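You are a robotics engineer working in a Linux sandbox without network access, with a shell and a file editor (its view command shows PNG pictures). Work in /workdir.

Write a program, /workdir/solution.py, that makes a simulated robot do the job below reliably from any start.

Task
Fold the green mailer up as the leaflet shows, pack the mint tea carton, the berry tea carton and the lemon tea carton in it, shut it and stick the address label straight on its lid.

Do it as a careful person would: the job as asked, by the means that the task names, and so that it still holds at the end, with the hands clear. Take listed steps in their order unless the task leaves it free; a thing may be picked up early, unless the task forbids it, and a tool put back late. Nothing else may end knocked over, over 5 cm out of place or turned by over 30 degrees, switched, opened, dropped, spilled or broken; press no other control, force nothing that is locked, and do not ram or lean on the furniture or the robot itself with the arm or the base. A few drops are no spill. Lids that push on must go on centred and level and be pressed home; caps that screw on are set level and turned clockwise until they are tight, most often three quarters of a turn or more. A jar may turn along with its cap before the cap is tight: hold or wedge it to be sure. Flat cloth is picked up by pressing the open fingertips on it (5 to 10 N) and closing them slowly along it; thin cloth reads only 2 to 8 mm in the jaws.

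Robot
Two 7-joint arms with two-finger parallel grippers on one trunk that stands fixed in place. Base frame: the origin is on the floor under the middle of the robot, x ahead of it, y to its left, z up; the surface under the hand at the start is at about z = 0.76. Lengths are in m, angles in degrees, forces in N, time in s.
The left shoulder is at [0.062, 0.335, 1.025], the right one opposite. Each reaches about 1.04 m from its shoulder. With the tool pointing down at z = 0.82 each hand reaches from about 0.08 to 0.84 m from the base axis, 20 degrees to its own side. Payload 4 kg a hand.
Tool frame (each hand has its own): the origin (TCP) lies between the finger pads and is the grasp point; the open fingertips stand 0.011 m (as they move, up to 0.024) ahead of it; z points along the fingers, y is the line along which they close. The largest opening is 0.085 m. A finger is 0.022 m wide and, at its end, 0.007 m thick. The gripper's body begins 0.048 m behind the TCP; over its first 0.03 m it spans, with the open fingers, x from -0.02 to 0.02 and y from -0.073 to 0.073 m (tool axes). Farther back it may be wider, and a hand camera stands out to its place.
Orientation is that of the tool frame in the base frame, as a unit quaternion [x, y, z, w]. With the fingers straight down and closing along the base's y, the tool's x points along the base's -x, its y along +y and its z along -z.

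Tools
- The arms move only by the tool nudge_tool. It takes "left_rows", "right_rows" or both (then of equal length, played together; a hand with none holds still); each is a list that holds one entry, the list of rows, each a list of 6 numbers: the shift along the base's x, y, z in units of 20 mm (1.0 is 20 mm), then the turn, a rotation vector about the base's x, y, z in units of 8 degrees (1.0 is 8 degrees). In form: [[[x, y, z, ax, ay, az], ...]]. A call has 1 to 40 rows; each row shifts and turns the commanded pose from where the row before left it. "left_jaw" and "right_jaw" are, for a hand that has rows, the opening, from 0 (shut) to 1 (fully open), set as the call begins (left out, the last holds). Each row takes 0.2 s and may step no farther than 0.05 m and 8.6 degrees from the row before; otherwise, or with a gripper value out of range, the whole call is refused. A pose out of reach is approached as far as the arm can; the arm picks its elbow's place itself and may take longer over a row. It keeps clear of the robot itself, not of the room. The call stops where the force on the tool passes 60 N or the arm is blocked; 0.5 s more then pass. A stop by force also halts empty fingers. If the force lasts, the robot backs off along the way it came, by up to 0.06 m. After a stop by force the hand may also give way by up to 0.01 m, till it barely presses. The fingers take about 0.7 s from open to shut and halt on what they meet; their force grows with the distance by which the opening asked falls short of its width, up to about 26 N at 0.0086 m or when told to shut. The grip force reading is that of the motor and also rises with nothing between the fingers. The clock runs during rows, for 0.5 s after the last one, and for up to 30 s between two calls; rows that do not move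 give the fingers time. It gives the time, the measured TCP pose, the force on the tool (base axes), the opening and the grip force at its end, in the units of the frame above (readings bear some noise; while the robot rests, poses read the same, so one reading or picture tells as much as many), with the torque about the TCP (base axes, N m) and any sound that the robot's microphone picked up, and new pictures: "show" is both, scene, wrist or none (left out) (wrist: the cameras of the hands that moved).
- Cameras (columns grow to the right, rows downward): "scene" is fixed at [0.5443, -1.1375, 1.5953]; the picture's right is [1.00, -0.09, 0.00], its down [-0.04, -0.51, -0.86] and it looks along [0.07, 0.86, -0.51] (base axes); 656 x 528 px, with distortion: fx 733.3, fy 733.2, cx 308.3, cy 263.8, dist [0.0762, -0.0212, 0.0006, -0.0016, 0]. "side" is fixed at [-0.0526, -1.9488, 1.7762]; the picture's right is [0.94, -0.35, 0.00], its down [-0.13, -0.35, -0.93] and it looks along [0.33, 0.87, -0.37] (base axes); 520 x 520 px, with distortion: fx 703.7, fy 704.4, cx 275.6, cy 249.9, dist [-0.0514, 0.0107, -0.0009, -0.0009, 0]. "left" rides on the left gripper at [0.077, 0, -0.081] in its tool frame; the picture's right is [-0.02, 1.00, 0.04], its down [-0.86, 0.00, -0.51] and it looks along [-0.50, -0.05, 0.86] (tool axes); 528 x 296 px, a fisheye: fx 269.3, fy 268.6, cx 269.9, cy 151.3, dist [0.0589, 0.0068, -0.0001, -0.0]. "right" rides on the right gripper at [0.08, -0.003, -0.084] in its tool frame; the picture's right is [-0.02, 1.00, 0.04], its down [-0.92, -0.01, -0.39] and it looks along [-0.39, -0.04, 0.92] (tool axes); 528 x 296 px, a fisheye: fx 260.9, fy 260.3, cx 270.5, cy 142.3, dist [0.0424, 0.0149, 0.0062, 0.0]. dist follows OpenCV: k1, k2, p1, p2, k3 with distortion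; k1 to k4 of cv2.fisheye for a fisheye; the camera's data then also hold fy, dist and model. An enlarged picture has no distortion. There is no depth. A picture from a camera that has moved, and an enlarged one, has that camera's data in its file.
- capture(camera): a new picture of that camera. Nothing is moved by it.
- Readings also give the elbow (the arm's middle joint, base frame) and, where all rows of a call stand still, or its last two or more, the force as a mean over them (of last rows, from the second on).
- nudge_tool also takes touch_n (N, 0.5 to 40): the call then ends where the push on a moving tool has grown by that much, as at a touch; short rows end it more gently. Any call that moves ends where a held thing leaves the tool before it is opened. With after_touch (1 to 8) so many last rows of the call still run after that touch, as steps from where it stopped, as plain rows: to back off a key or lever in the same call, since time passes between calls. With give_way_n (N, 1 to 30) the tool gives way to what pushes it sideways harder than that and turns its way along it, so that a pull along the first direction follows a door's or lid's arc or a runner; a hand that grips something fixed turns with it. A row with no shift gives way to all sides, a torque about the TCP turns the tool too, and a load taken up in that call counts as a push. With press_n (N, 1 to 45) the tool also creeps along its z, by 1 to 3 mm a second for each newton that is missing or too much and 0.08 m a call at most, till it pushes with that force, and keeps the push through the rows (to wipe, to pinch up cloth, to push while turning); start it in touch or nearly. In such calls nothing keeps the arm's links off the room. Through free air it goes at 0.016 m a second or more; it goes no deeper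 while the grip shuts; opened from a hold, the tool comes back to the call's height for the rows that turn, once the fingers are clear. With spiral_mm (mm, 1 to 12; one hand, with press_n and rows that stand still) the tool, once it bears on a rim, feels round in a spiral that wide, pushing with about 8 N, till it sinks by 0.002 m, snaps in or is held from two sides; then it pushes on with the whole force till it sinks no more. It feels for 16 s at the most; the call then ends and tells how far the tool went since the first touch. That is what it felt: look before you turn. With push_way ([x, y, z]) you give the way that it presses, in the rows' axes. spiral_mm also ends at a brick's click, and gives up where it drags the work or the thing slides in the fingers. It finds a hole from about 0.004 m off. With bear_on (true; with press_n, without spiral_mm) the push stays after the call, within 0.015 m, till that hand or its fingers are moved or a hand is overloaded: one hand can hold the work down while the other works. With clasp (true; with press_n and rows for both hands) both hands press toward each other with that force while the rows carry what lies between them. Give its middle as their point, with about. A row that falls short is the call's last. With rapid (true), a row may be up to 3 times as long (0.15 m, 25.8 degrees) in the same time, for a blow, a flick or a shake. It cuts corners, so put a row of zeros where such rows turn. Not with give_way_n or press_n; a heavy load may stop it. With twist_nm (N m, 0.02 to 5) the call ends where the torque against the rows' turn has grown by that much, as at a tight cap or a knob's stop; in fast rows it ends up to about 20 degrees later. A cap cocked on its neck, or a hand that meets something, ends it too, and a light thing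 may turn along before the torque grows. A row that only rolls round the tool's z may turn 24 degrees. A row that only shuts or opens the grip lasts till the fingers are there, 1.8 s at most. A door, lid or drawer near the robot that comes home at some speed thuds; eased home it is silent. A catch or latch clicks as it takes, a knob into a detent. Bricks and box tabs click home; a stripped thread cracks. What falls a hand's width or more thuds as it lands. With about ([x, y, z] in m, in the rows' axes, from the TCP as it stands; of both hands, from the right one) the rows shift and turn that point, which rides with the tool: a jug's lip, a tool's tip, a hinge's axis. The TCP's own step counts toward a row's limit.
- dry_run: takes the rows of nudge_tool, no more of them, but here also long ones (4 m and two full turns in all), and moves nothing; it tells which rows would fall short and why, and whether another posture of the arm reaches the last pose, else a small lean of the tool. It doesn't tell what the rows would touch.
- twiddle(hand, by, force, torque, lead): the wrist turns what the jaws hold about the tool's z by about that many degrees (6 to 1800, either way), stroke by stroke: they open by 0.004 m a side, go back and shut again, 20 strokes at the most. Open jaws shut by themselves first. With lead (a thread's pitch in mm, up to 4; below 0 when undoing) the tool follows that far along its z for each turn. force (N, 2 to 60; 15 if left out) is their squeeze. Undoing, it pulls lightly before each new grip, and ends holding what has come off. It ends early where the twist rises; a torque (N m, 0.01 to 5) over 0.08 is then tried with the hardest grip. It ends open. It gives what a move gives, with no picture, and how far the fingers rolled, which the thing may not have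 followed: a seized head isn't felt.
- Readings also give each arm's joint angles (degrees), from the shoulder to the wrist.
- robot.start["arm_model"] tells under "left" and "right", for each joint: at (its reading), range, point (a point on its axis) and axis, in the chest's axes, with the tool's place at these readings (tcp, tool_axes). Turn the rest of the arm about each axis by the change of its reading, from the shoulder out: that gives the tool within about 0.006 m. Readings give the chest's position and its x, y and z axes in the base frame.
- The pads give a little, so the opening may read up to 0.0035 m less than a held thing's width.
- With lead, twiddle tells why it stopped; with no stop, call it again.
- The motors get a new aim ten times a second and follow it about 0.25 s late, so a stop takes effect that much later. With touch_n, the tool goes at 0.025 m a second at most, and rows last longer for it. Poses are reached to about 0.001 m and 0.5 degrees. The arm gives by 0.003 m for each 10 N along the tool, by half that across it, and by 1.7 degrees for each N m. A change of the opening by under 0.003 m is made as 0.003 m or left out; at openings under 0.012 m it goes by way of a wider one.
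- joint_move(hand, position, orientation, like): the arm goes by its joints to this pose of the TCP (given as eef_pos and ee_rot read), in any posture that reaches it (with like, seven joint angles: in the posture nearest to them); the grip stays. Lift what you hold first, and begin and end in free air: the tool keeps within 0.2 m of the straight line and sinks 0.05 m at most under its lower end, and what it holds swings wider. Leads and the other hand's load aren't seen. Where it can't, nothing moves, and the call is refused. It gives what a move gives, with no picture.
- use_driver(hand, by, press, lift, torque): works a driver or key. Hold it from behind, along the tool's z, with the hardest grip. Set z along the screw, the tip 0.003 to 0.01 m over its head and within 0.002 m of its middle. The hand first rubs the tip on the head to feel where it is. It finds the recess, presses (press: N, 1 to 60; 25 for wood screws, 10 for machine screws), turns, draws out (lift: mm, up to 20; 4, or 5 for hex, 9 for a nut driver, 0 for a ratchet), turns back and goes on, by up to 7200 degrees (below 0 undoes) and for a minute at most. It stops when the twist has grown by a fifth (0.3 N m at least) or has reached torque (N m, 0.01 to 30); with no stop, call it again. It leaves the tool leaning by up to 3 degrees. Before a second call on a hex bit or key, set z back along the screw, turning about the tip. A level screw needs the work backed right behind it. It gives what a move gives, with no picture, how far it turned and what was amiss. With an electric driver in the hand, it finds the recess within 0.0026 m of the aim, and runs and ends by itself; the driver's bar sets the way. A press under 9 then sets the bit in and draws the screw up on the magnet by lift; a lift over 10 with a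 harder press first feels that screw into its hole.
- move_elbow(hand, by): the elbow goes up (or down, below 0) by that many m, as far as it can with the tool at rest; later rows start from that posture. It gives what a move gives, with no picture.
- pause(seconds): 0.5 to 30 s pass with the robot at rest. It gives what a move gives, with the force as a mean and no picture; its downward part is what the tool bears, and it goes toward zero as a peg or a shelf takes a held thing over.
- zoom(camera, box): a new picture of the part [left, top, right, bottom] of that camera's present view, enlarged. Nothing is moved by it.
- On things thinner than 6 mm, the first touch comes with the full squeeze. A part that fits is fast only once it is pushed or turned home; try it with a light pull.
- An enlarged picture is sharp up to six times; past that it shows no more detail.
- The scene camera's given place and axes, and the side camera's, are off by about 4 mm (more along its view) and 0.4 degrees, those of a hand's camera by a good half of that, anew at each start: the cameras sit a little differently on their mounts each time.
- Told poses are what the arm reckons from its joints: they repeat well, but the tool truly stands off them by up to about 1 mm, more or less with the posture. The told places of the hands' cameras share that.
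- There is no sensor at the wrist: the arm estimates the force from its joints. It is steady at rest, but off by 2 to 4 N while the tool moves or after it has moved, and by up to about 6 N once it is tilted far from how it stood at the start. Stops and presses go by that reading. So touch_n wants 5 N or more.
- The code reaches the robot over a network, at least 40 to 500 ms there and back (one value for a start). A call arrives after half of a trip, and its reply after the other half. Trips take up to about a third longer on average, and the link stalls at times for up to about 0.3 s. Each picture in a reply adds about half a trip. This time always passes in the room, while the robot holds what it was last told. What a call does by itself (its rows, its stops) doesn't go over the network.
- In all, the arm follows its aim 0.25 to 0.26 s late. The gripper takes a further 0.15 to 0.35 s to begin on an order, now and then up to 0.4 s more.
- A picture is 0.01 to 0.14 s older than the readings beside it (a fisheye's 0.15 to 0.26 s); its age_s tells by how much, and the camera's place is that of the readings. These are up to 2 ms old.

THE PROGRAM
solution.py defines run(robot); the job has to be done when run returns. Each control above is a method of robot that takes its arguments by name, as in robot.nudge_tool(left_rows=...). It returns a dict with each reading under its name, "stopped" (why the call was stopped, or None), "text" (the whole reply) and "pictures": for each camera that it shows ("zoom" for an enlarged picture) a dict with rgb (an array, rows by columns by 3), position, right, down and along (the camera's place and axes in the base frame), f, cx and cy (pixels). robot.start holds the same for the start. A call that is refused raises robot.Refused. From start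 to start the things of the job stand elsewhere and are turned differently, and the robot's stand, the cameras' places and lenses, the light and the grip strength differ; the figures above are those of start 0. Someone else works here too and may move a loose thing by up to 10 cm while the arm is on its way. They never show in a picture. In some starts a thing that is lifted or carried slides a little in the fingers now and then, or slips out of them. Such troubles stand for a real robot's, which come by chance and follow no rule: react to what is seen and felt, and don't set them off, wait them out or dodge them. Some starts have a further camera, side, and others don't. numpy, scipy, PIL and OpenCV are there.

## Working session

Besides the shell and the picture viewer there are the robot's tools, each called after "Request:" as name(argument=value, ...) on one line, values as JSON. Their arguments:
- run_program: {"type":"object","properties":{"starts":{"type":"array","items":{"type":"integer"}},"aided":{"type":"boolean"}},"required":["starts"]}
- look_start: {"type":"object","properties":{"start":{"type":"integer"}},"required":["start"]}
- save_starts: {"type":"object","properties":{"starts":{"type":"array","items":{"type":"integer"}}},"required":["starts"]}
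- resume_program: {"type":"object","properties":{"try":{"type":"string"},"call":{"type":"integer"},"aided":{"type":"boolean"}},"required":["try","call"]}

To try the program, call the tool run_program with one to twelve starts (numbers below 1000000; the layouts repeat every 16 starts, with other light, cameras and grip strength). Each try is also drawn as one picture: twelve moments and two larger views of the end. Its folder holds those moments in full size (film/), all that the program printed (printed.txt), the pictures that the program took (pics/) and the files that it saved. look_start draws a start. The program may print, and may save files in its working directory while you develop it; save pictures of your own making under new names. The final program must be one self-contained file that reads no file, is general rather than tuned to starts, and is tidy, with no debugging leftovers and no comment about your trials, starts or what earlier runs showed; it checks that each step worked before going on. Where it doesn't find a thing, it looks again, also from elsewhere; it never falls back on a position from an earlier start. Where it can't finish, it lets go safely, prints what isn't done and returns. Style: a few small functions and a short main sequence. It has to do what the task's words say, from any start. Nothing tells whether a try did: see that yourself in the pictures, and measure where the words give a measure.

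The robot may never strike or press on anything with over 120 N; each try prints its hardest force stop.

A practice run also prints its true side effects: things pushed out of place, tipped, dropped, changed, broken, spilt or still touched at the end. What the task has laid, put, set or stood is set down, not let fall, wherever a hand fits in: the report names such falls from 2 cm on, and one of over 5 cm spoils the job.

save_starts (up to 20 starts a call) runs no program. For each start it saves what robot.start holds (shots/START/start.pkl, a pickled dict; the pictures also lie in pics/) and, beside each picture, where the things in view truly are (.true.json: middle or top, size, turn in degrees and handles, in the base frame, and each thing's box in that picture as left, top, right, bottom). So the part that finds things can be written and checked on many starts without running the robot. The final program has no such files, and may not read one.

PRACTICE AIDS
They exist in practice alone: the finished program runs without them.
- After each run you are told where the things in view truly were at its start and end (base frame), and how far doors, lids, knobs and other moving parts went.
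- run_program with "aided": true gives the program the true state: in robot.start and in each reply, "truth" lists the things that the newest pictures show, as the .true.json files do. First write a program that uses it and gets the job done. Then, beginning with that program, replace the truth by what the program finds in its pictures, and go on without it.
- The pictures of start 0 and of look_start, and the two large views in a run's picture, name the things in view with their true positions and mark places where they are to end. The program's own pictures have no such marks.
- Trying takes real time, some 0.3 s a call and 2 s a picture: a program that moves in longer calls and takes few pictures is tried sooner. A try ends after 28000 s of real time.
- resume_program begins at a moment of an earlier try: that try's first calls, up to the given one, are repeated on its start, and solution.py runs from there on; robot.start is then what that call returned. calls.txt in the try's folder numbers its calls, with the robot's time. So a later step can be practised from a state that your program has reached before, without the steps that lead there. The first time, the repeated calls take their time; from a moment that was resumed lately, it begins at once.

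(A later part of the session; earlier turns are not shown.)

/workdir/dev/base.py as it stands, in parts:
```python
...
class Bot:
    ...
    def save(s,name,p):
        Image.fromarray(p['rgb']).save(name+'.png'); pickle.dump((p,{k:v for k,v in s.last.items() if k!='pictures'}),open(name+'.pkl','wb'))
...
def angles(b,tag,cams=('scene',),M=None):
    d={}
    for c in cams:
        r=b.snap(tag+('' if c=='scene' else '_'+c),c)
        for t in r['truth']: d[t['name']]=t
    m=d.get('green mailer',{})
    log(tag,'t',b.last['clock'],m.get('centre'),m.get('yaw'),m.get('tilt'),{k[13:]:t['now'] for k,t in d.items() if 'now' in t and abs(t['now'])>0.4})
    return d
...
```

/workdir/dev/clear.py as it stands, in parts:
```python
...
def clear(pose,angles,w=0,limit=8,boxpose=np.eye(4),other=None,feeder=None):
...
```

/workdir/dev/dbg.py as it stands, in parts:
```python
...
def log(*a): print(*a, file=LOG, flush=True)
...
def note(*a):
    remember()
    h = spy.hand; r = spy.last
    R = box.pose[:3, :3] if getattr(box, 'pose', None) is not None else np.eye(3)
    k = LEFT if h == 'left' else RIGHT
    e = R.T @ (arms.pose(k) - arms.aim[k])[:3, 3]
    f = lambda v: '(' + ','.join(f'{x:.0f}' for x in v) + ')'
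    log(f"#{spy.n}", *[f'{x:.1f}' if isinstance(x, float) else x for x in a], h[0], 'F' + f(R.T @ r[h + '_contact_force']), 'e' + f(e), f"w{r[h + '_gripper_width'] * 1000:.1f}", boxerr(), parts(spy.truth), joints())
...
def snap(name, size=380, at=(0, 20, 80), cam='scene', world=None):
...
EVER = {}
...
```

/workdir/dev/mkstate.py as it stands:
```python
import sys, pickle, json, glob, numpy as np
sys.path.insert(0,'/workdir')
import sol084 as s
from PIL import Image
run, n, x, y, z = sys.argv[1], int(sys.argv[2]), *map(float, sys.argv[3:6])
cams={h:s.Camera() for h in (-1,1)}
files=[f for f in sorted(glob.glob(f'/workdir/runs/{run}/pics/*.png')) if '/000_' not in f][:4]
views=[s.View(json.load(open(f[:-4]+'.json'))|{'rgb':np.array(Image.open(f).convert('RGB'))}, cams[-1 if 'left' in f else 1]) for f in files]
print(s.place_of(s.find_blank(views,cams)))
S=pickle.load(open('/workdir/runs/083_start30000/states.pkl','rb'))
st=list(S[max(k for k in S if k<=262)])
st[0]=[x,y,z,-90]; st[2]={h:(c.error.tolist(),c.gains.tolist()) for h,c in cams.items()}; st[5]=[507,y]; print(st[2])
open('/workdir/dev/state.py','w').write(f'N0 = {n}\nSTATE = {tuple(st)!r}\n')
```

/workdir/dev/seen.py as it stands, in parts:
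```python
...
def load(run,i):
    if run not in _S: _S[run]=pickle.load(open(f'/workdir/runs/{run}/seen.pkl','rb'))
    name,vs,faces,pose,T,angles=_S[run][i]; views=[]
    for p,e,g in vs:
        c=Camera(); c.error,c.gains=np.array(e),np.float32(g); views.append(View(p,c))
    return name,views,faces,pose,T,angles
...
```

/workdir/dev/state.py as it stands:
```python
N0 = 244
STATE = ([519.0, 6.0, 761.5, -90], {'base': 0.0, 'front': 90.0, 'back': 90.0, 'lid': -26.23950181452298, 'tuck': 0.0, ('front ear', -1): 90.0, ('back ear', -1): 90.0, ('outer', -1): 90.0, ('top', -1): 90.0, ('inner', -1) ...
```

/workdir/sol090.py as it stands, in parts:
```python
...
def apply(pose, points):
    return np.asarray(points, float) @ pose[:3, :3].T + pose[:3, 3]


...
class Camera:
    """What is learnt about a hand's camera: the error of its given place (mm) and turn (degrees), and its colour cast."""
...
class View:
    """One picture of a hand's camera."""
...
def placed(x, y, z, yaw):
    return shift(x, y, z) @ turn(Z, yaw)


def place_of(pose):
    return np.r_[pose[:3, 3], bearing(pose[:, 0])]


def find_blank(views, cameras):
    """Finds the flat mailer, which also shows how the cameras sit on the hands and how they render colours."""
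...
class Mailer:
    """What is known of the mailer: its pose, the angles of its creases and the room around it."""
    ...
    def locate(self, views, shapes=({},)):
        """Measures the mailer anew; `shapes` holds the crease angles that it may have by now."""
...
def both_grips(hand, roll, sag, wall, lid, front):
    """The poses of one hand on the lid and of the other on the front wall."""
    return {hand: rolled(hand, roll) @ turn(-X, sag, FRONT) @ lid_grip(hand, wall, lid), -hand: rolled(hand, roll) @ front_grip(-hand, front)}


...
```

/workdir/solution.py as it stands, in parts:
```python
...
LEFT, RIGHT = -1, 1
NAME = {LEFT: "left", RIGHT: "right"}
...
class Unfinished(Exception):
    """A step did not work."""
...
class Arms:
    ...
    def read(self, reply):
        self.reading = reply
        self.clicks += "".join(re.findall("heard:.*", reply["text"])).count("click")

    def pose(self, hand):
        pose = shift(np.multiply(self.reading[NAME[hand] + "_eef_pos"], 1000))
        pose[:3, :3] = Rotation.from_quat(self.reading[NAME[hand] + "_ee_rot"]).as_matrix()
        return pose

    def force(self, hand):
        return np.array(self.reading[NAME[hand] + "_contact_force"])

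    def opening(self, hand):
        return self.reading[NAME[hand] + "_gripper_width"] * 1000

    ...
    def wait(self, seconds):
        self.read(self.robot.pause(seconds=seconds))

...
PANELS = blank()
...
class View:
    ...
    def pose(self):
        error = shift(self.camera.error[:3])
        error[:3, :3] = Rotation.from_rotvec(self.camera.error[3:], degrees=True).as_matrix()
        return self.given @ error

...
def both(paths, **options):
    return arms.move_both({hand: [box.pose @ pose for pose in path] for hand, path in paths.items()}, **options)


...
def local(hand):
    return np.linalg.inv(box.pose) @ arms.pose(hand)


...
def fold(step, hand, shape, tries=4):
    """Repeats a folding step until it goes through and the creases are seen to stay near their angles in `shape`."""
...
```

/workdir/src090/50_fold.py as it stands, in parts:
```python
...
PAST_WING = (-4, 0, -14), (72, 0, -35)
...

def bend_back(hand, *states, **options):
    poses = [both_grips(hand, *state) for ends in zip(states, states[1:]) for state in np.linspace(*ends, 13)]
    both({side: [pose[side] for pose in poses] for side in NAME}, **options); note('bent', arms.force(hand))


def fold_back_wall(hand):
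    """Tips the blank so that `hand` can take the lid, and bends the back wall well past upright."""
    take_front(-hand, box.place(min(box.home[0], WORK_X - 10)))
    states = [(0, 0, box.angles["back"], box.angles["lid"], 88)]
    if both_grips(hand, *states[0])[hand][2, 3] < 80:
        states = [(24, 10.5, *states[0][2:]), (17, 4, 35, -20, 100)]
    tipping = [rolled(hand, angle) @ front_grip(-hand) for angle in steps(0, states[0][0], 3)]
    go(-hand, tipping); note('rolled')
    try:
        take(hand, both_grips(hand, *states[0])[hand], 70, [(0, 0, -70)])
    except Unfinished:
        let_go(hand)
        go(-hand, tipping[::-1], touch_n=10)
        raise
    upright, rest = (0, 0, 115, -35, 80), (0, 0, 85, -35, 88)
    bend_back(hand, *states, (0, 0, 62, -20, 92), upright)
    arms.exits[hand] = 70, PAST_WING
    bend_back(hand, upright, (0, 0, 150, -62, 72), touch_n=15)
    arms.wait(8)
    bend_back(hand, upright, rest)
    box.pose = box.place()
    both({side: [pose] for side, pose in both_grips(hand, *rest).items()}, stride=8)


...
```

View /workdir/runs/090_start70006/film.png

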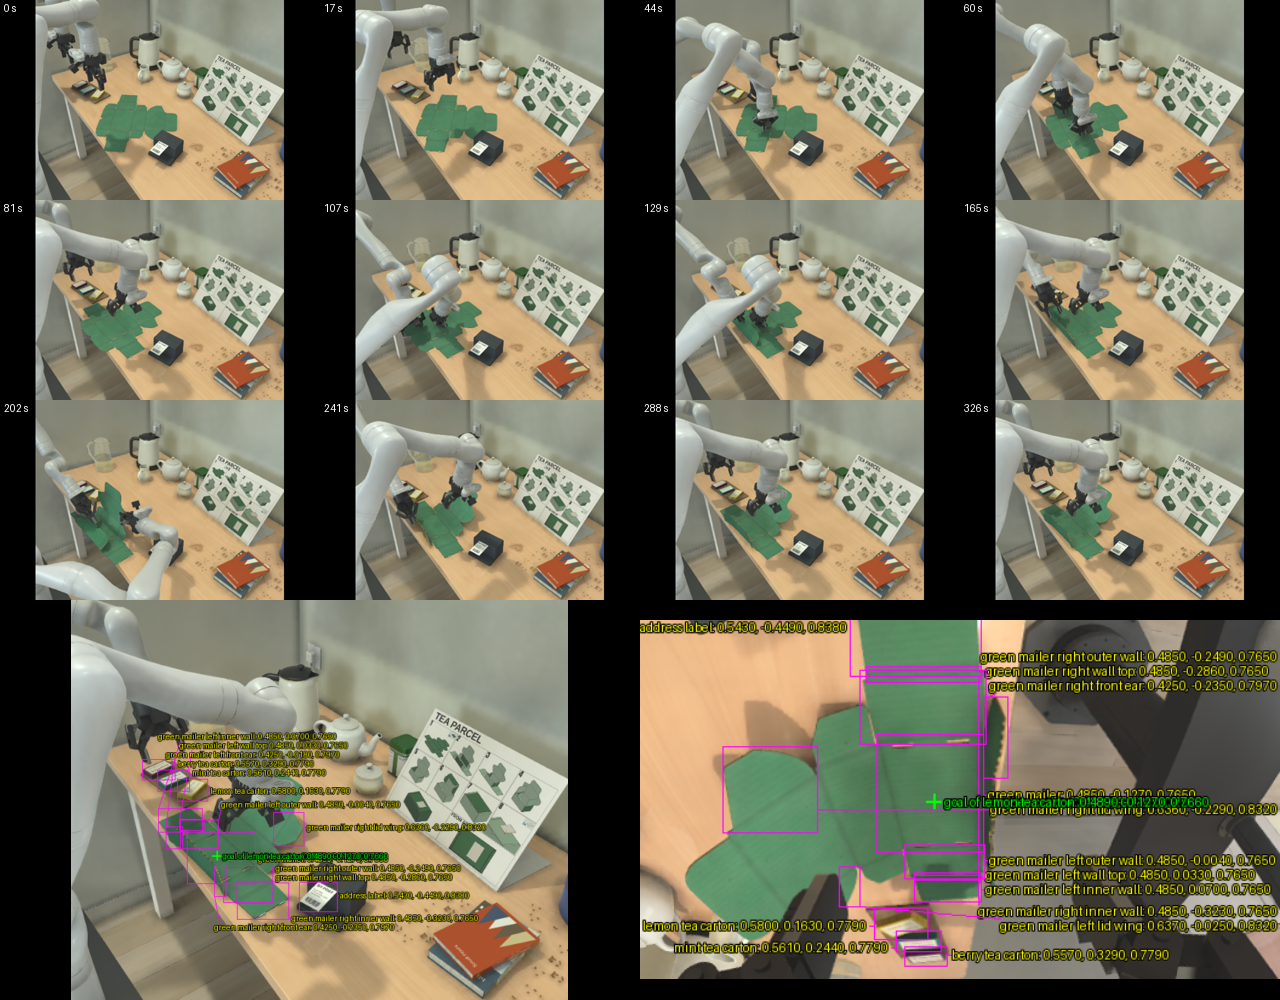

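```bash
cd /workdir && cat > dev/x33.py <<'E'
def main():
    log(*[l[:260] for l in spy.start['text'].split('\n') if not l.startswith(('chest', 'clock'))], sep='\n') if False else [log(l[:260]) for l in spy.start['text'].split('\n') if not l.startswith(('chest', 'clock')) and 'torque' not in l[:14]]
    snap('now', size=480, at=(0, 40, 70))
    log({k: v for k, v in EVER.get('green mailer', {}).items() if k in ('centre', 'yaw', 'tilt')})
    for h in NAME: log(h, local(h)[:3, 3])
E
python3 dev/mkstate.py 090_start70006 71 485 -127 764 >/dev/null && cat src/*.py dev/dbg.py dev/state.py dev/x33.py > solution.py && python3 -m py_compile solution.py; grep -n "note(" src/50_fold.py | sed -n 5,14p | cut -c1-150; grep -v " see " runs/083_start40006/log.txt | sed -n 6,18p | cut -c1-170
```

```text
88:    both({side: [pose[side] for pose in poses] for side in NAME}, **options); note('bent', arms.force(hand))
98:    go(-hand, tipping); note('rolled')
129:            go(hand, [ear_grip(hand, wall, angle) for angle in steps(0, 153, 8)]); note('ear')
153:    go(-hand, tipping); note('tipped')
156:    go(-hand, tipping[::-1]); note('level')
159:    go(hand, sweep, stride=8); note('up')
175:    rise(hand, -5); note('borne')
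186:        note('stalled')
190:    press(hand, 45, bear_on=False); note('pressed')
199:    go(hand, sweep, stride=10); note('up')
#44 felt l F(-0,-0,2) e(0,0,0) w0.0   
#46 touch 67.5 l F(-2,-8,2) e(-0,-6,-1) w85.5   
#47 lifted 65.8 l F(-4,-14,9) e(-0,-8,2) w85.5   
#52 over l F(-1,-8,6) e(0,-2,4) w0.0   
#64 taken l F(-2,-1,2) e(-0,1,0) w2.7   
#66 rolled l F(-0,-0,1) e(0,-0,-0) w2.7   
#69 taken r F(3,2,-0) e(1,1,1) w3.3   
#70 bent [ 6.4 -6.3  5.5] r F(6,6,6) e(3,3,3) w3.3   
#71 bent [ 2.1 -3.6  3.3] r F(4,2,3) e(0,0,0) w3.3   
#73 bent [ 2.8 -5.5  2.7] r F(6,3,3) e(1,-1,-1) w2.7   
#85 taken r F(0,1,-0) e(0,1,0) w2.7   
#89 taken l F(1,-1,-1) e(-1,0,-0) w2.7   
#90 ear l F(4,4,-0) e(2,0,0) w3.3   
```

Request:
resume_program(try="090_start70006", call=71, aided=true)

```text
start 70006: the simulator could not run this start; take another
```

```bash
cd /workdir && cp sol090.py solution.py && ls runs | grep '^091'; ls runs/090_start70006/film; python3 - <<'E'
from PIL import Image, ImageDraw
import glob
r='/workdir/runs/090_start70006/'
im=Image.new('RGB',(1320,900))
a=Image.open(glob.glob(r+'film/*_202s.png')[0]).convert('RGB').crop((20,170,440,470)).resize((880,628),Image.LANCZOS); im.paste(a,(0,0))
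for k,xy in (('081_right',(880,0)),('106_left',(880,250)),('107_right',(0,640)),('117_right',(440,640)),('147_right',(880,640))):
    p=Image.open(r+f'pics/{k}.png').convert('RGB').resize((440,247)); ImageDraw.Draw(p).text((4,4),k,fill=(255,0,0)); im.paste(p,xy)
im.save('/workdir/pics/b.png')
E
```

```text
00_0s.png
01_17s.png
02_44s.png
03_60s.png
04_81s.png
05_107s.png
06_129s.png
07_165s.png
08_202s.png
09_241s.png
10_288s.png
11_326s.png
```

View /workdir/pics/b.png

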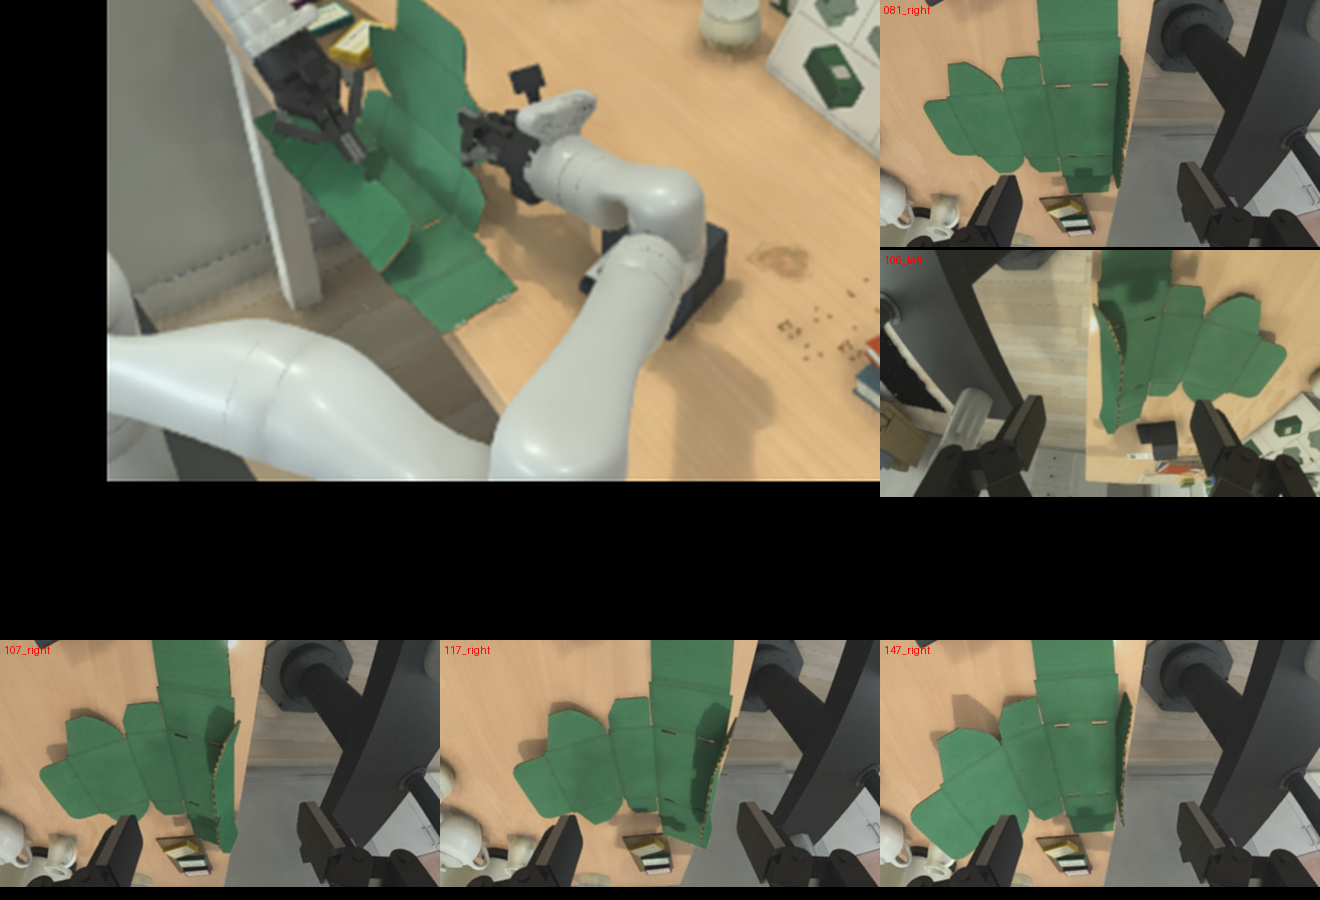

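```bash
cd /workdir && cat > dev/refit.py <<'E'
import sys, json, glob, numpy as np, pickle
sys.path.insert(0,'/workdir')
import sol090 as s
from PIL import Image
np.set_printoptions(precision=1, suppress=True)
run='090_start70006'
cams={h:s.Camera() for h in (-1,1)}
files=[f for f in sorted(glob.glob(f'/workdir/runs/{run}/pics/*.png')) if '/000_' not in f]
V=lambda f: s.View(json.load(open(f[:-4]+'.json'))|{'rgb':np.array(Image.open(f).convert('RGB'))}, cams[-1 if 'left' in f else 1])
s.find_blank([V(f) for f in files[:4]],cams)
box=s.box=s.Mailer(); box.pose=s.placed(485,-127,764,-90)
print(s.LOOSE)
for k in range(12,len(files),2):
    shape={'front':83} if k==12 else {"back": 72, "lid": -25}
    stages = np.linspace(list(shape.values()), [box.angles[n] for n in shape], 3)
    ok=box.locate([V(f) for f in files[k:k+2]],[dict(zip(shape,st)) for st in stages])
    print(files[k][-12:], ok, s.place_of(box.pose), {n:round(a) for n,a in box.angles.items() if a}, s.both_grips(1,0,0,box.angles['back'],box.angles['lid'],88)[1][:3,3])
print(s.both_grips(1,0,0,26,29,88)[1][:3,3])
for st in ((24,10.5,0,0,88),(17,4,35,-20,100),(0,0,62,-20,92),(0,0,85,-35,88),(0,0,26,29,88)): print(st, s.both_grips(1,*st)[1][:3,3], s.apply(s.both_grips(1,*st)[1], s.WRIST))
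E
python3 dev/refit.py
```

```text
['front', 'back', 'lid', 'tuck', ('outer', -1), ('outer', 1), ('wing', -1), ('wing', 1)]
080_left.png True [ 496.2 -124.9  764.   -92.6] {'front': 85} [ 88.6 192.    1.5]
106_left.png False [ 496.2 -124.9  764.   -92.6] {'front': 85} [ 88.6 192.    1.5]
110_left.png False [ 496.2 -124.9  764.   -92.6] {'front': 85} [ 88.6 192.    1.5]
116_left.png True [ 481.9 -118.3  764.   -90.4] {'front': 105, 'back': 0, 'lid': 19} [ 88.6 188.4  23.3]
126_left.png True [ 514.6 -121.5  764.   -98.5] {'front': 77, 'back': 26, 'lid': 19} [ 88.6 164.2  81.4]
146_left.png True [ 484.4 -127.1  764.   -90.3] {'front': 89, 'back': 25, 'lid': 19} [ 88.6 165.2  79.8]
164_left.png True [ 483.8 -126.4  764.   -90.2] {'front': 90, 'back': 25, 'lid': 20} [ 88.6 165.3  79.7]
[ 88.6 155.3  88.6]
(24, 10.5, 0, 0, 88) [ 78.5 187.9  90.8] [359.4 251.  203.1]
(17, 4, 35, -20, 100) [ 62.2 180.7 134.2] [347.7 243.8 234.3]
(0, 0, 62, -20, 92) [ 88.6 137.9 108.4] [390.8 185.7 151.4]
(0, 0, 85, -35, 88) [ 88.6 104.9 122.9] [390.8 146.2 172.1]
(0, 0, 26, 29, 88) [ 88.6 155.3  88.6] [390.8 192.1 141.3]
```

```bash
cd /workdir && python3 dev/mkstate.py 090_start70006 108 485 -127 764 >/dev/null && cat src/*.py dev/dbg.py dev/state.py dev/x33.py > solution.py && python3 -m py_compile solution.py
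```

```text
(no output)
```

Request:
resume_program(try="090_start70006", call=108, aided=true)

```text
start 70006: the program ran to its end; ended at 276 s after 6 calls; force stops 0; side effects: parcel front is still touched; picture: runs/092_start70006/film.png
truly, at the start (base frame, m): green mailer middle [0.579, -0.112, 0.765], turned -135.0 degrees; mint tea carton middle [0.566, 0.239, 0.779], turned 5.0 degrees; green mailer inside top [0.582, -0.115, 0.766], turned -135.0 degrees; berry tea carton middle [0.557, 0.324, 0.779], turned -170.0 degrees; lemon tea carton middle [0.589, 0.159, 0.779], turned -149.0 degrees; address label middle [0.543, -0.449, 0.838], turned -77.0 degrees; tea carton board middle [0.578, 0.234, 0.767], turned 7.0 degrees; green mailer right front ear middle [0.441, -0.129, 0.765], turned to -0.0 degrees (shut 90.0, open 0.0); green mailer right wall top middle [0.467, -0.226, 0.765], turned to 0.0 degrees (shut 90.0, open 0.0); green mailer right outer wall middle [0.493, -0.199, 0.765], turned to -0.0 degrees (shut 90.0, open 0.0); green mailer right inner wall middle [0.441, -0.252, 0.765], turned to 0.0 degrees (shut 90.0, open 0.0); green mailer left front ear middle [0.594, 0.027, 0.765], turned to -0.0 degrees (shut 90.0, open 0.0); green mailer front wall middle [0.517, -0.05, 0.765], turned to 0.0 degrees (shut 90.0, open 0.0); green mailer right back ear middle [0.565, -0.25, 0.765], turned to 0.0 degrees (shut 90.0, open 0.0); green mailer back wall middle [0.642, -0.174, 0.765], turned to -0.0 degrees (shut 90.0, open 0.0); water jug middle [0.783, 0.45, 0.868], turned 123.0 degrees
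truly, at the end (base frame, m): green mailer middle [0.485, -0.127, 0.765], turned -90.0 degrees; mint tea carton middle [0.561, 0.244, 0.779], turned 2.0 degrees; green mailer inside top [0.489, -0.127, 0.766], turned -90.0 degrees; berry tea carton middle [0.557, 0.329, 0.779], turned -173.0 degrees; lemon tea carton middle [0.58, 0.163, 0.779], turned -152.0 degrees; address label middle [0.543, -0.449, 0.838], turned -77.0 degrees; green mailer front wall middle [0.43, -0.127, 0.799], turned to 87.9 degrees (shut 90.0, open 0.0); green mailer right lid wing middle [0.637, -0.23, 0.832], turned to 1.3 degrees (shut 90.0, open 0.0); green mailer left front ear middle [0.426, -0.019, 0.797], turned to -12.3 degrees (shut 90.0, open 0.0); green mailer left outer wall middle [0.486, -0.005, 0.765], turned to 0.2 degrees (shut 90.0, open 0.0); green mailer right back ear middle [0.569, -0.236, 0.779], turned to 0.1 degrees (shut 90.0, open 0.0); green mailer left wall top middle [0.486, 0.033, 0.765], turned to 0.3 degrees (shut 90.0, open 0.0); green mailer back wall middle [0.57, -0.127, 0.78], turned to 26.1 degrees (shut 90.0, open 0.0); green mailer right front ear middle [0.425, -0.235, 0.797], turned to -12.3 degrees (shut 90.0, open 0.0); green mailer left back ear middle [0.569, -0.018, 0.779], turned to 0.5 degrees (shut 90.0, open 0.0); green mailer lid middle [0.638, -0.127, 0.831], turned to 19.1 degrees (shut 90.0, open 0.0)
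truly, parts that move: green mailer right front ear turns from 90 (shut) to 0 (open) degrees: -0 at the start, -24.5 to -0 on the way, -12.3 at the end; green mailer right wall top turns from 90 (shut) to 0 (open) degrees: 0 at the start, 0 to 0.1 on the way, 0.1 at the end; green mailer right outer wall turns from 90 (shut) to 0 (open) degrees: -0 at the start, -0 to 0.1 on the way, 0.1 at the end; green mailer right inner wall turns from 90 (shut) to 0 (open) degrees: 0 at the start, 0 to 0.1 on the way, 0.1 at the end; green mailer left front ear turns from 90 (shut) to 0 (open) degrees: -0 at the start, -27.6 to 0.1 on the way, -12.3 at the end; green mailer front wall turns from 90 (shut) to 0 (open) degrees: 0 at the start, 0 to 147.5 on the way, 87.9 at the end; green mailer right back ear turns from 90 (shut) to 0 (open) degrees: 0 at the start, 0 to 0.1 on the way, 0.1 at the end; green mailer back wall turns from 90 (shut) to 0 (open) degrees: -0 at the start, -2.4 to 66.6 on the way, 26.1 at the end
```

```bash
cd /workdir && cp sol090.py solution.py; grep -v "^left" runs/092_start70006/log.txt | cut -c1-260; cp runs/092_start70006/s*_now.png pics/b.png
```

```text
right_eef_pos: [0.6603, -0.2821, 0.8595]
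right_ee_rot: [0.687, 0.345, 0.196, -0.609]
right_contact_force: [-2.1, -3.2, 0.0]
right_gripper_width: 0.07
right_grasp_force: 0.1
right_joint angles: [-33.8, 94.3, -65.9, 32.9, -4.9, 97.7, 63.0]
right_elbow: [0.4039, -0.5709, 0.9989]
right joints allow a turn about the tool's z of: [250.0, -120.0]
stopped in row 5 (right hand): the force on the tool changed by as much as was asked; the commanded pose now lies on the row's line, as far along as the tool got
      all: B=26 F=88 Lfe=-12 lid=19 Rfe=-12
{'centre': [0.486, -0.127, 0.765], 'yaw': -90.0, 'tilt': 0}
-1 [-42.7 -55.3  55.5]
1 [155.1 175.3  95.5]
RESULT mint  [-371.   75.   24.   92.] t0 berry [-456.   71.   24.  -83.] t0 lemon [-290.   94.   24.  -62.] t0 addre [322.  57.  76.  13.] t0 B=26 F=88 Lfe=-12 lid=19 Rfe=-12
```

View /workdir/pics/b.png

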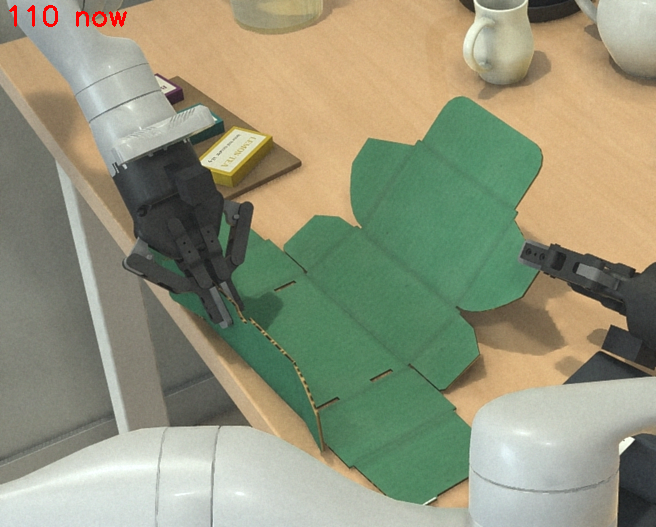

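```bash
cd /workdir && python3 - <<'E'
p='src/50_fold.py'; s=open(p).read()
old=s[s.index('def bend_back('):s.index('def fold_back_wall(')]
new='''def bend_back(hand, *states, **options):
    for ends in zip(states, states[1:]):
        poses = [both_grips(hand, *state) for state in np.linspace(*ends, 13)]
        both({side: [pose[side] for pose in poses] for side in NAME}, **options); note('bent', arms.force(hand), arms.force(-hand), arms.opening(-hand))
        if min(arms.opening(side) for side in NAME) < 1:
            raise Unfinished("the card slipped out of the fingers")


'''
s=s.replace(old,new)
a='[hand][2, 3] < 80:'
assert s.count(a)==1
s=s.replace(a,'[hand][2, 3] < 112:')
open(p,'w').write(s)
E
grep -n "bend_back" src/*.py | cut -c1-120
cat > dev/x34.py <<'E'
def main():
    box.angles = dict.fromkeys(PANELS, 0) | {'front': 85}; box.home = [485, -127]; arms.clicks = 0
    arms.holding = {LEFT: True, RIGHT: True}; arms.exits = {LEFT: (45, [(32, 0, -38)]), RIGHT: (70, [(0, 0, -70)])}
    log(arms.opening(LEFT), arms.opening(RIGHT)); snap('start', size=480, at=(0, 40, 70))
    first = [True]
    def step(hand):
        if not first: return fold_back_wall(hand)
        first.clear()
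        upright, rest = (0, 0, 115, -35, 80), (0, 0, 85, -35, 88)
        bend_back(hand, (24, 10.5, 0, 0, 88), (17, 4, 35, -20, 100), (0, 0, 62, -20, 92), upright)
        arms.exits[hand] = 70, PAST_WING
        bend_back(hand, upright, (0, 0, 150, -62, 72), touch_n=15)
        arms.wait(8)
        bend_back(hand, upright, rest)
    fold(step, RIGHT, {"back": 72, "lid": -25})
E
python3 dev/mkstate.py 090_start70006 70 485 -127 764 >/dev/null && cat src/*.py dev/dbg.py dev/state.py dev/x34.py > solution.py && python3 -m py_compile solution.py
```

```text
src/50_fold.py:86:def bend_back(hand, *states, **options):
src/50_fold.py:109:    bend_back(hand, *states, (0, 0, 62, -20, 92), upright)
src/50_fold.py:111:    bend_back(hand, upright, (0, 0, 150, -62, 72), touch_n=15)
src/50_fold.py:113:    bend_back(hand, upright, rest)
```

Request:
resume_program(try="090_start70006", call=70, aided=true)

```text
start 70006: the program ran to its end; ended at 306 s after 68 calls; force stops 0; side effects: none; picture: runs/093_start70006/film.png
truly, at the start (base frame, m): green mailer middle [0.579, -0.112, 0.765], turned -135.0 degrees; mint tea carton middle [0.566, 0.239, 0.779], turned 5.0 degrees; green mailer inside top [0.582, -0.115, 0.766], turned -135.0 degrees; berry tea carton middle [0.557, 0.324, 0.779], turned -170.0 degrees; lemon tea carton middle [0.589, 0.159, 0.779], turned -149.0 degrees; address label middle [0.543, -0.449, 0.838], turned -77.0 degrees; tea carton board middle [0.578, 0.234, 0.767], turned 7.0 degrees; green mailer right front ear middle [0.441, -0.129, 0.765], turned to -0.0 degrees (shut 90.0, open 0.0); green mailer right wall top middle [0.467, -0.226, 0.765], turned to 0.0 degrees (shut 90.0, open 0.0); green mailer right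 outer wall middle [0.493, -0.199, 0.765], turned to -0.0 degrees (shut 90.0, open 0.0); green mailer right inner wall middle [0.441, -0.252, 0.765], turned to 0.0 degrees (shut 90.0, open 0.0); green mailer left front ear middle [0.594, 0.027, 0.765], turned to -0.0 degrees (shut 90.0, open 0.0); green mailer front wall middle [0.517, -0.05, 0.765], turned to 0.0 degrees (shut 90.0, open 0.0); green mailer right back ear middle [0.565, -0.25, 0.765], turned to 0.0 degrees (shut 90.0, open 0.0); green mailer back wall middle [0.642, -0.174, 0.765], turned to -0.0 degrees (shut 90.0, open 0.0); water jug middle [0.783, 0.45, 0.868], turned 123.0 degrees
truly, at the end (base frame, m): green mailer middle [0.525, -0.135, 0.795], turned -120.0 degrees; mint tea carton middle [0.561, 0.244, 0.779], turned 2.0 degrees; green mailer inside top [0.528, -0.137, 0.794], turned -120.0 degrees; berry tea carton middle [0.557, 0.328, 0.779], turned -173.0 degrees; lemon tea carton middle [0.58, 0.163, 0.779], turned -152.0 degrees; address label middle [0.543, -0.449, 0.838], turned -77.0 degrees; green mailer right front ear middle [0.444, -0.214, 0.854], turned to -4.0 degrees (shut 90.0, open 0.0); green mailer right inner wall middle [0.426, -0.304, 0.795], turned to 0.1 degrees (shut 90.0, open 0.0); green mailer right wall top middle [0.444, -0.273, 0.795], turned to 0.1 degrees (shut 90.0, open 0.0); green mailer left front ear middle [0.554, -0.025, 0.854], turned to -4.0 degrees (shut 90.0, open 0.0); green mailer right outer wall middle [0.463, -0.24, 0.795], turned to 0.0 degrees (shut 90.0, open 0.0); green mailer front wall middle [0.501, -0.121, 0.854], turned to 86.5 degrees (shut 90.0, open 0.0); green mailer right back ear middle [0.537, -0.268, 0.765], turned to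 0.1 degrees (shut 90.0, open 0.0); green mailer left outer wall middle [0.586, -0.029, 0.795], turned to 0.1 degrees (shut 90.0, open 0.0); green mailer left wall top middle [0.605, 0.004, 0.795], turned to 0.8 degrees (shut 90.0, open 0.0); green mailer left inner wall middle [0.624, 0.035, 0.796], turned to 0.9 degrees (shut 90.0, open 0.0)
truly, parts that move: green mailer right front ear turns from 90 (shut) to 0 (open) degrees: -0 at the start, -16.5 to -0 on the way, -4 at the end; green mailer right wall top turns from 90 (shut) to 0 (open) degrees: 0 at the start, 0 to 0.1 on the way, 0.1 at the end; green mailer right outer wall turns from 90 (shut) to 0 (open) degrees: -0 at the start, -0 to -0 on the way, 0 at the end; green mailer right inner wall turns from 90 (shut) to 0 (open) degrees: 0 at the start, 0 to 0.1 on the way, 0.1 at the end; green mailer left front ear turns from 90 (shut) to 0 (open) degrees: -0 at the start, -16.5 to 0.1 on the way, -4 at the end; green mailer front wall turns from 90 (shut) to 0 (open) degrees: 0 at the start, 0 to 144 on the way, 86.5 at the end; green mailer right back ear turns from 90 (shut) to 0 (open) degrees: 0 at the start, 0 to 0.1 on the way, 0.1 at the end; green mailer back wall turns from 90 (shut) to 0 (open) degrees: -0 at the start, -2.4 to 87.6 on the way, 34.1 at the end
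```

```bash
cd /workdir && cp sol090.py solution.py; cut -c1-205 runs/093_start70006/log.txt | awk '!/see mailer/ || NR%1==0' | head -48
```

```text
3.2 3.2
      all: F=87 lid=-8 Rw=6
#76 bent [-0.6 -8.4  1.1] [-2.4  4.1 -1.3] 4.1 r F(8,-1,1) e(1,1,2) w3.2 box(-15,-6,63,3,t23) F=120 lid=-7 Rw=6 
#77 bent [ 3.6 -9.3  4.8] [-5.7  8.8 18.2] 10.4 r F(9,4,5) e(2,2,3) w3.2 box(-0,-26,14,2,t15) B=14 F=131 lid=12 
#78 bent [  3.3 -13.2  16.7] [ 0.9  8.1 18.9] 17.7 r F(13,3,17) e(3,2,5) w3.2 box(-1,-43,1,5,t0) B=79 F=142 Lfe=-11 Rw=5 
#79 bent [-0.7 -9.2 -1. ] [0.7 2.4 9.3] 0.0 r F(9,-1,-1) e(0,0,0) w3.2 box(-1,-49,1,2,t1) B=88 F=143 Lfe=-11 lid=-3 
   TROUBLE step the card slipped out of the fingers
#89 [0] see mailer q=0.09 [ 485.5 -127.   764.   -92. ] err [-0.6 31.5 -0.  -1. ] tilt 35 F=88 B=77 lid=-56 | F=81
#89 [1] see mailer q=0.20 [ 461.6 -127.7  764.   -96.3] err [ 0.5  7.6 -0.  -5.3] tilt 35 F=98 B=40 lid=6 | F=81
#89 [2] see mailer q=0.74 [ 445.1 -126.7  764.   -91.5] err [-0.1 -8.9 -0.  -0.5] tilt 35 F=105 B=-1 lid=0 | F=81
#92 taken l F(-1,-1,-1) e(-0,0,-1) w0.0 box(-3,33,31,-10,t34) B=35 F=86 
   TROUBLE step the fingers missed the card
#99 [3] see mailer q=0.30 [ 475.6 -116.7  764.  -100.8] err [-7.7 -3.9 -0.   0.2] tilt 34 F=101 B=88 lid=-24 | F=86
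#99 [4] see mailer q=0.22 [ 468.8 -129.   764.   -99. ] err [ 5.6 -8.3 -0.   2. ] tilt 34 F=106 B=3 lid=-3 | F=86
#99 [5] see mailer q=0.55 [ 468.8 -123.4  764.  -101.4] err [ 0.2 -9.4 -0.  -0.4] tilt 34 F=109 B=-0 lid=0 | F=86
#99 [6] see mailer q=0.32 [ 477.8 -105.7  764.  -100.9] err [-18.9  -3.9  -0.    0.1] tilt 34 F=101 B=74 lid=-22 | F=86
#99 [7] see mailer q=0.27 [ 477.9 -104.9  764.  -100.9] err [-19.7  -3.9  -0.    0.1] tilt 34 F=101 B=10 lid=-9 | F=86
#99 [8] see mailer q=0.55 [ 473.1 -125.2  764.  -101.3] err [ 1.2 -4.8 -0.  -0.3] tilt 34 F=102 B=-4 lid=4 | F=86
#104 [9] see mailer q=0.06 [ 451.8 -124.8  764.   -95.5] err [  4.8 -25.8  -0.    5.5] tilt 34 F=105 B=77 lid=-28 | F=86
#104 [10] see mailer q=0.10 [ 456.1 -124.   764.   -96.8] err [  3.2 -21.7  -0.    4.2] tilt 34 F=105 B=17 lid=-13 | F=86
#104 [11] see mailer q=0.48 [ 468.3 -123.5  764.  -101.2] err [ 0.4 -9.8 -0.  -0.2] tilt 34 F=105 B=-0 lid=-0 | F=86
#104 [12] see mailer q=0.21 [ 486.8 -138.5  764.  -101. ] err [11.5 11.2 -0.  -0. ] tilt 34 F=103 B=74 lid=-40 | F=86
#104 [13] see mailer q=0.23 [ 489.5 -125.8  764.  -100.8] err [-1.4 11.4 -0.   0.2] tilt 34 F=104 B=40 lid=3 | F=86
#104 [14] see mailer q=0.33 [ 488.  -132.3  764.  -100.9] err [ 5.3 11.2 -0.   0.1] tilt 34 F=105 B=-14 lid=15 | F=86
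#109 [15] see mailer q=0.15 [ 470.3 -120.3  764.  -101.3] err [-3.2 -8.5 -0.  -0.3] tilt 34 F=106 B=90 lid=-16 | F=86
#109 [16] see mailer q=0.35 [ 461.  -126.9  764.   -98.7] err [  5.2 -16.3  -0.    2.3] tilt 34 F=116 B=1 lid=1 | F=86
#109 [17] see mailer q=0.66 [ 468.4 -123.5  764.  -101.2] err [ 0.3 -9.7 -0.  -0.2] tilt 34 F=107 B=0 lid=-1 | F=86
#112 taken l F(-0,-2,-3) e(-0,1,-0) w0.0 box(-2,34,31,-10,t34) B=34 F=86 
   TROUBLE step the fingers missed the card
#118 [18] see mailer q=0.28 [ 490.2 -117.8  764.  -110.7] err [ -5.3 -14.7  -0.    0.3] tilt 34 F=111 B=90 lid=-34 | F=86
#118 [19] see mailer q=0.66 [ 492.5 -124.9  764.  -110.9] err [  0.5 -10.   -0.    0.1] tilt 34 F=107 B=0 lid=-1 | F=86
#118 [20] see mailer q=0.67 [ 492.6 -124.8  764.  -110.9] err [ 0.4 -9.9 -0.   0.1] tilt 34 F=107 B=0 lid=-1 | F=86
#121 taken l F(1,-3,-2) e(-0,1,-0) w0.0 box(-2,34,31,-9,t34) B=34 F=86 
   TROUBLE step the fingers missed the card
#128 [21] see mailer q=0.08 [ 479.7 -123.8  764.  -109.2] err [ 13.  -44.8  -0.   10.8] tilt 34 F=113 B=72 lid=-23 | F=86
#128 [22] see mailer q=0.48 [ 515.5 -130.6  764.  -120.2] err [  0.9 -10.4  -0.   -0.2] tilt 34 F=103 B=0 lid=-1 | F=86
#128 [23] see mailer q=0.50 [ 515.8 -130.3  764.  -120.3] err [  0.6 -10.4  -0.   -0.3] tilt 34 F=103 B=0 lid=-1 | F=86
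#128 [24] see mailer q=0.18 [ 520.4 -129.   764.  -121.1] err [-2.9 -7.  -0.  -1.1] tilt 34 F=107 B=70 lid=-20 | F=86
#128 [25] see mailer q=0.31 [ 516.9 -129.7  764.  -120.9] err [-0.5 -9.6 -0.  -0.9] tilt 34 F=109 B=-2 lid=22 | F=86
#128 [26] see mailer q=0.57 [ 516.  -130.1  764.  -120.4] err [  0.2 -10.2  -0.   -0.4] tilt 34 F=110 B=0 lid=-1 | F=86
#133 [27] see mailer q=0.28 [ 515.1 -128.3  764.  -119.9] err [ -0.9 -11.9   0.    0.1] tilt 34 F=108 B=91 lid=-49 | F=86
#133 [28] see mailer q=0.62 [ 514.8 -130.8  764.  -120.2] err [  1.5 -11.    0.   -0.2] tilt 34 F=107 B=0 lid=-1 | F=86
#133 [29] see mailer q=0.62 [ 515.5 -130.7  764.  -120.3] err [  1.  -10.4   0.   -0.3] tilt 34 F=107 B=-0 lid=0 | F=86
<run_path>.Unfinished: the fingers missed the card ['run1456', 'main1509', 'fold715', 'fold708', 'step1501', 'fold_back_wall881', 'take_front841', 'take652', 'pinch642']
      all: F=86
RESULT mint  [-346. -158.   23.  122.] t0 berry [-417. -204.   23.  -53.] t0 lemon [-286. -101.   23.  -32.] t0 addre [263. 173.  75.  43.] t0 B=34 F=86
```

```bash
cd /workdir && cp runs/093_start70006/s*_start.png pics/b.png; grep -h -m1 " bent " runs/083_*/log.txt runs/073_*/log.txt | cut -c1-60 | tr '\n' ';'
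```

```text
#56 bent [ 8.6 -6.1  6.1] r F(6,9,6) e(2,4,4) w3.1   ;#55 bent [ 3.1 -1.3  5.2] r F(1,3,5) e(2,2,5) w3.2   ;#64 bent [ 3.1 -7.5  5.6] r F(8,3,6) e(1,3,5) w3.1   ;#57 bent [ 1.5 -3.6  8. ] r F(4,1,8) e(3,4,5) w4.7   ;#54 bent [ 3.3 -3.8  5.1] r F(4,3,5) e(2,3,5) w3.2   ;#58 bent [ 6.9 -8.1  7.6] r F(8,7,8) e(2,3,6) w3.2   ;#55 bent [ 3.1 -3.3  4.1] r F(3,3,4) e(2,3,4) w5.3   ;#70 bent [ 6.4 -6.3  5.5] r F(6,6,6) e(3,3,3) w3.3   ;#68 bent [ 9.3 -8.1  0.2] r F(8,9,0) e(6,6,2) w3.3   ;#89 bent [ 4.1 -3.9  3.4] r F(4,4,3) e(2,3,5) w3.5   ;#57 bent [ 6.7 -4.1  8.3] r F(4,7,8) e(2,3,5) w3.3   ;#65 bent [ 3.2 -2.5 10.5] r F(3,3,10) e(2,4,4) w3.2   ;#56 bent [ 3.1 -5.4 10.4] r F(5,3,10) e(1,4,4) w3.2   ;#55 bent [ 5.5 -5.4 10.9] r F(5,5,11) e(2,2,5) w4.7   ;#64 bent [2.7 2.5 4.6] r F(-2,3,5) e(1,4,6) w3.1   ;#56 bent [ 0.6 -0.8  6. ] r F(1,1,6) e(2,3,3) w3.2   ;#64 bent [ 4.6 -2.3  6.8] r F(2,5,7) e(2,3,5) w3.1   ;#71 bent [ 6.1 -5.6  3.5] r F(6,6,4) e(2,3,4) w3.1   ;#56 bent [ 3.8 -3.6  6.1] r F(4,4,6) e(1,2,5) w3.2   ;#56 bent [ 2.7 -3.1  3.3] r F(3,3,3) e(3,3,3) w3.0   ;#57 bent [ 2.5 -6.7  8.5] r F(7,2,8) e(3,3,5) w3.5   ;#57 bent [ 5.5 -7.4  8.4] r F(7,5,8) e(2,4,5) w3.2   ;
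```

View /workdir/pics/b.png

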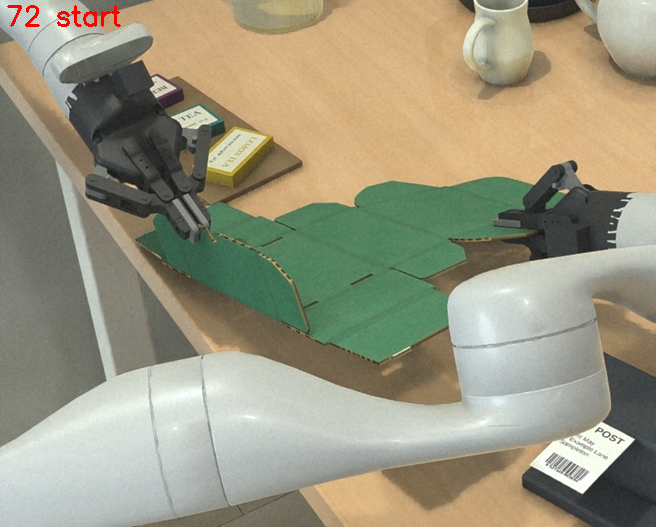

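```bash
cd /workdir && python3 - <<'E'
s=open('dev/x34.py').read()
s=s.replace("bend_back(hand, (24, 10.5, 0, 0, 88), (17, 4, 35, -20, 100), (0, 0, 62, -20, 92), upright)","S = np.array([(24, 10.5, 0, 0, 88), (17, 2, 30, -4, 120), (0, 0, 66, -16, 108), upright]); bend_back(hand, *[a + (b - a) * t for a, b in zip(S, S[1:]) for t in (0, 0.5)], upright)")
s=s.replace("; snap('start', size=480, at=(0, 40, 70))","")
s=s.replace('''    fold(step, RIGHT, {"back": 72, "lid": -25})''','''    step(RIGHT)''')
open('dev/x35.py','w').write(s)
E
cat src/*.py dev/dbg.py dev/state.py dev/x35.py > solution.py && python3 -m py_compile solution.py
```

```text
(no output)
```

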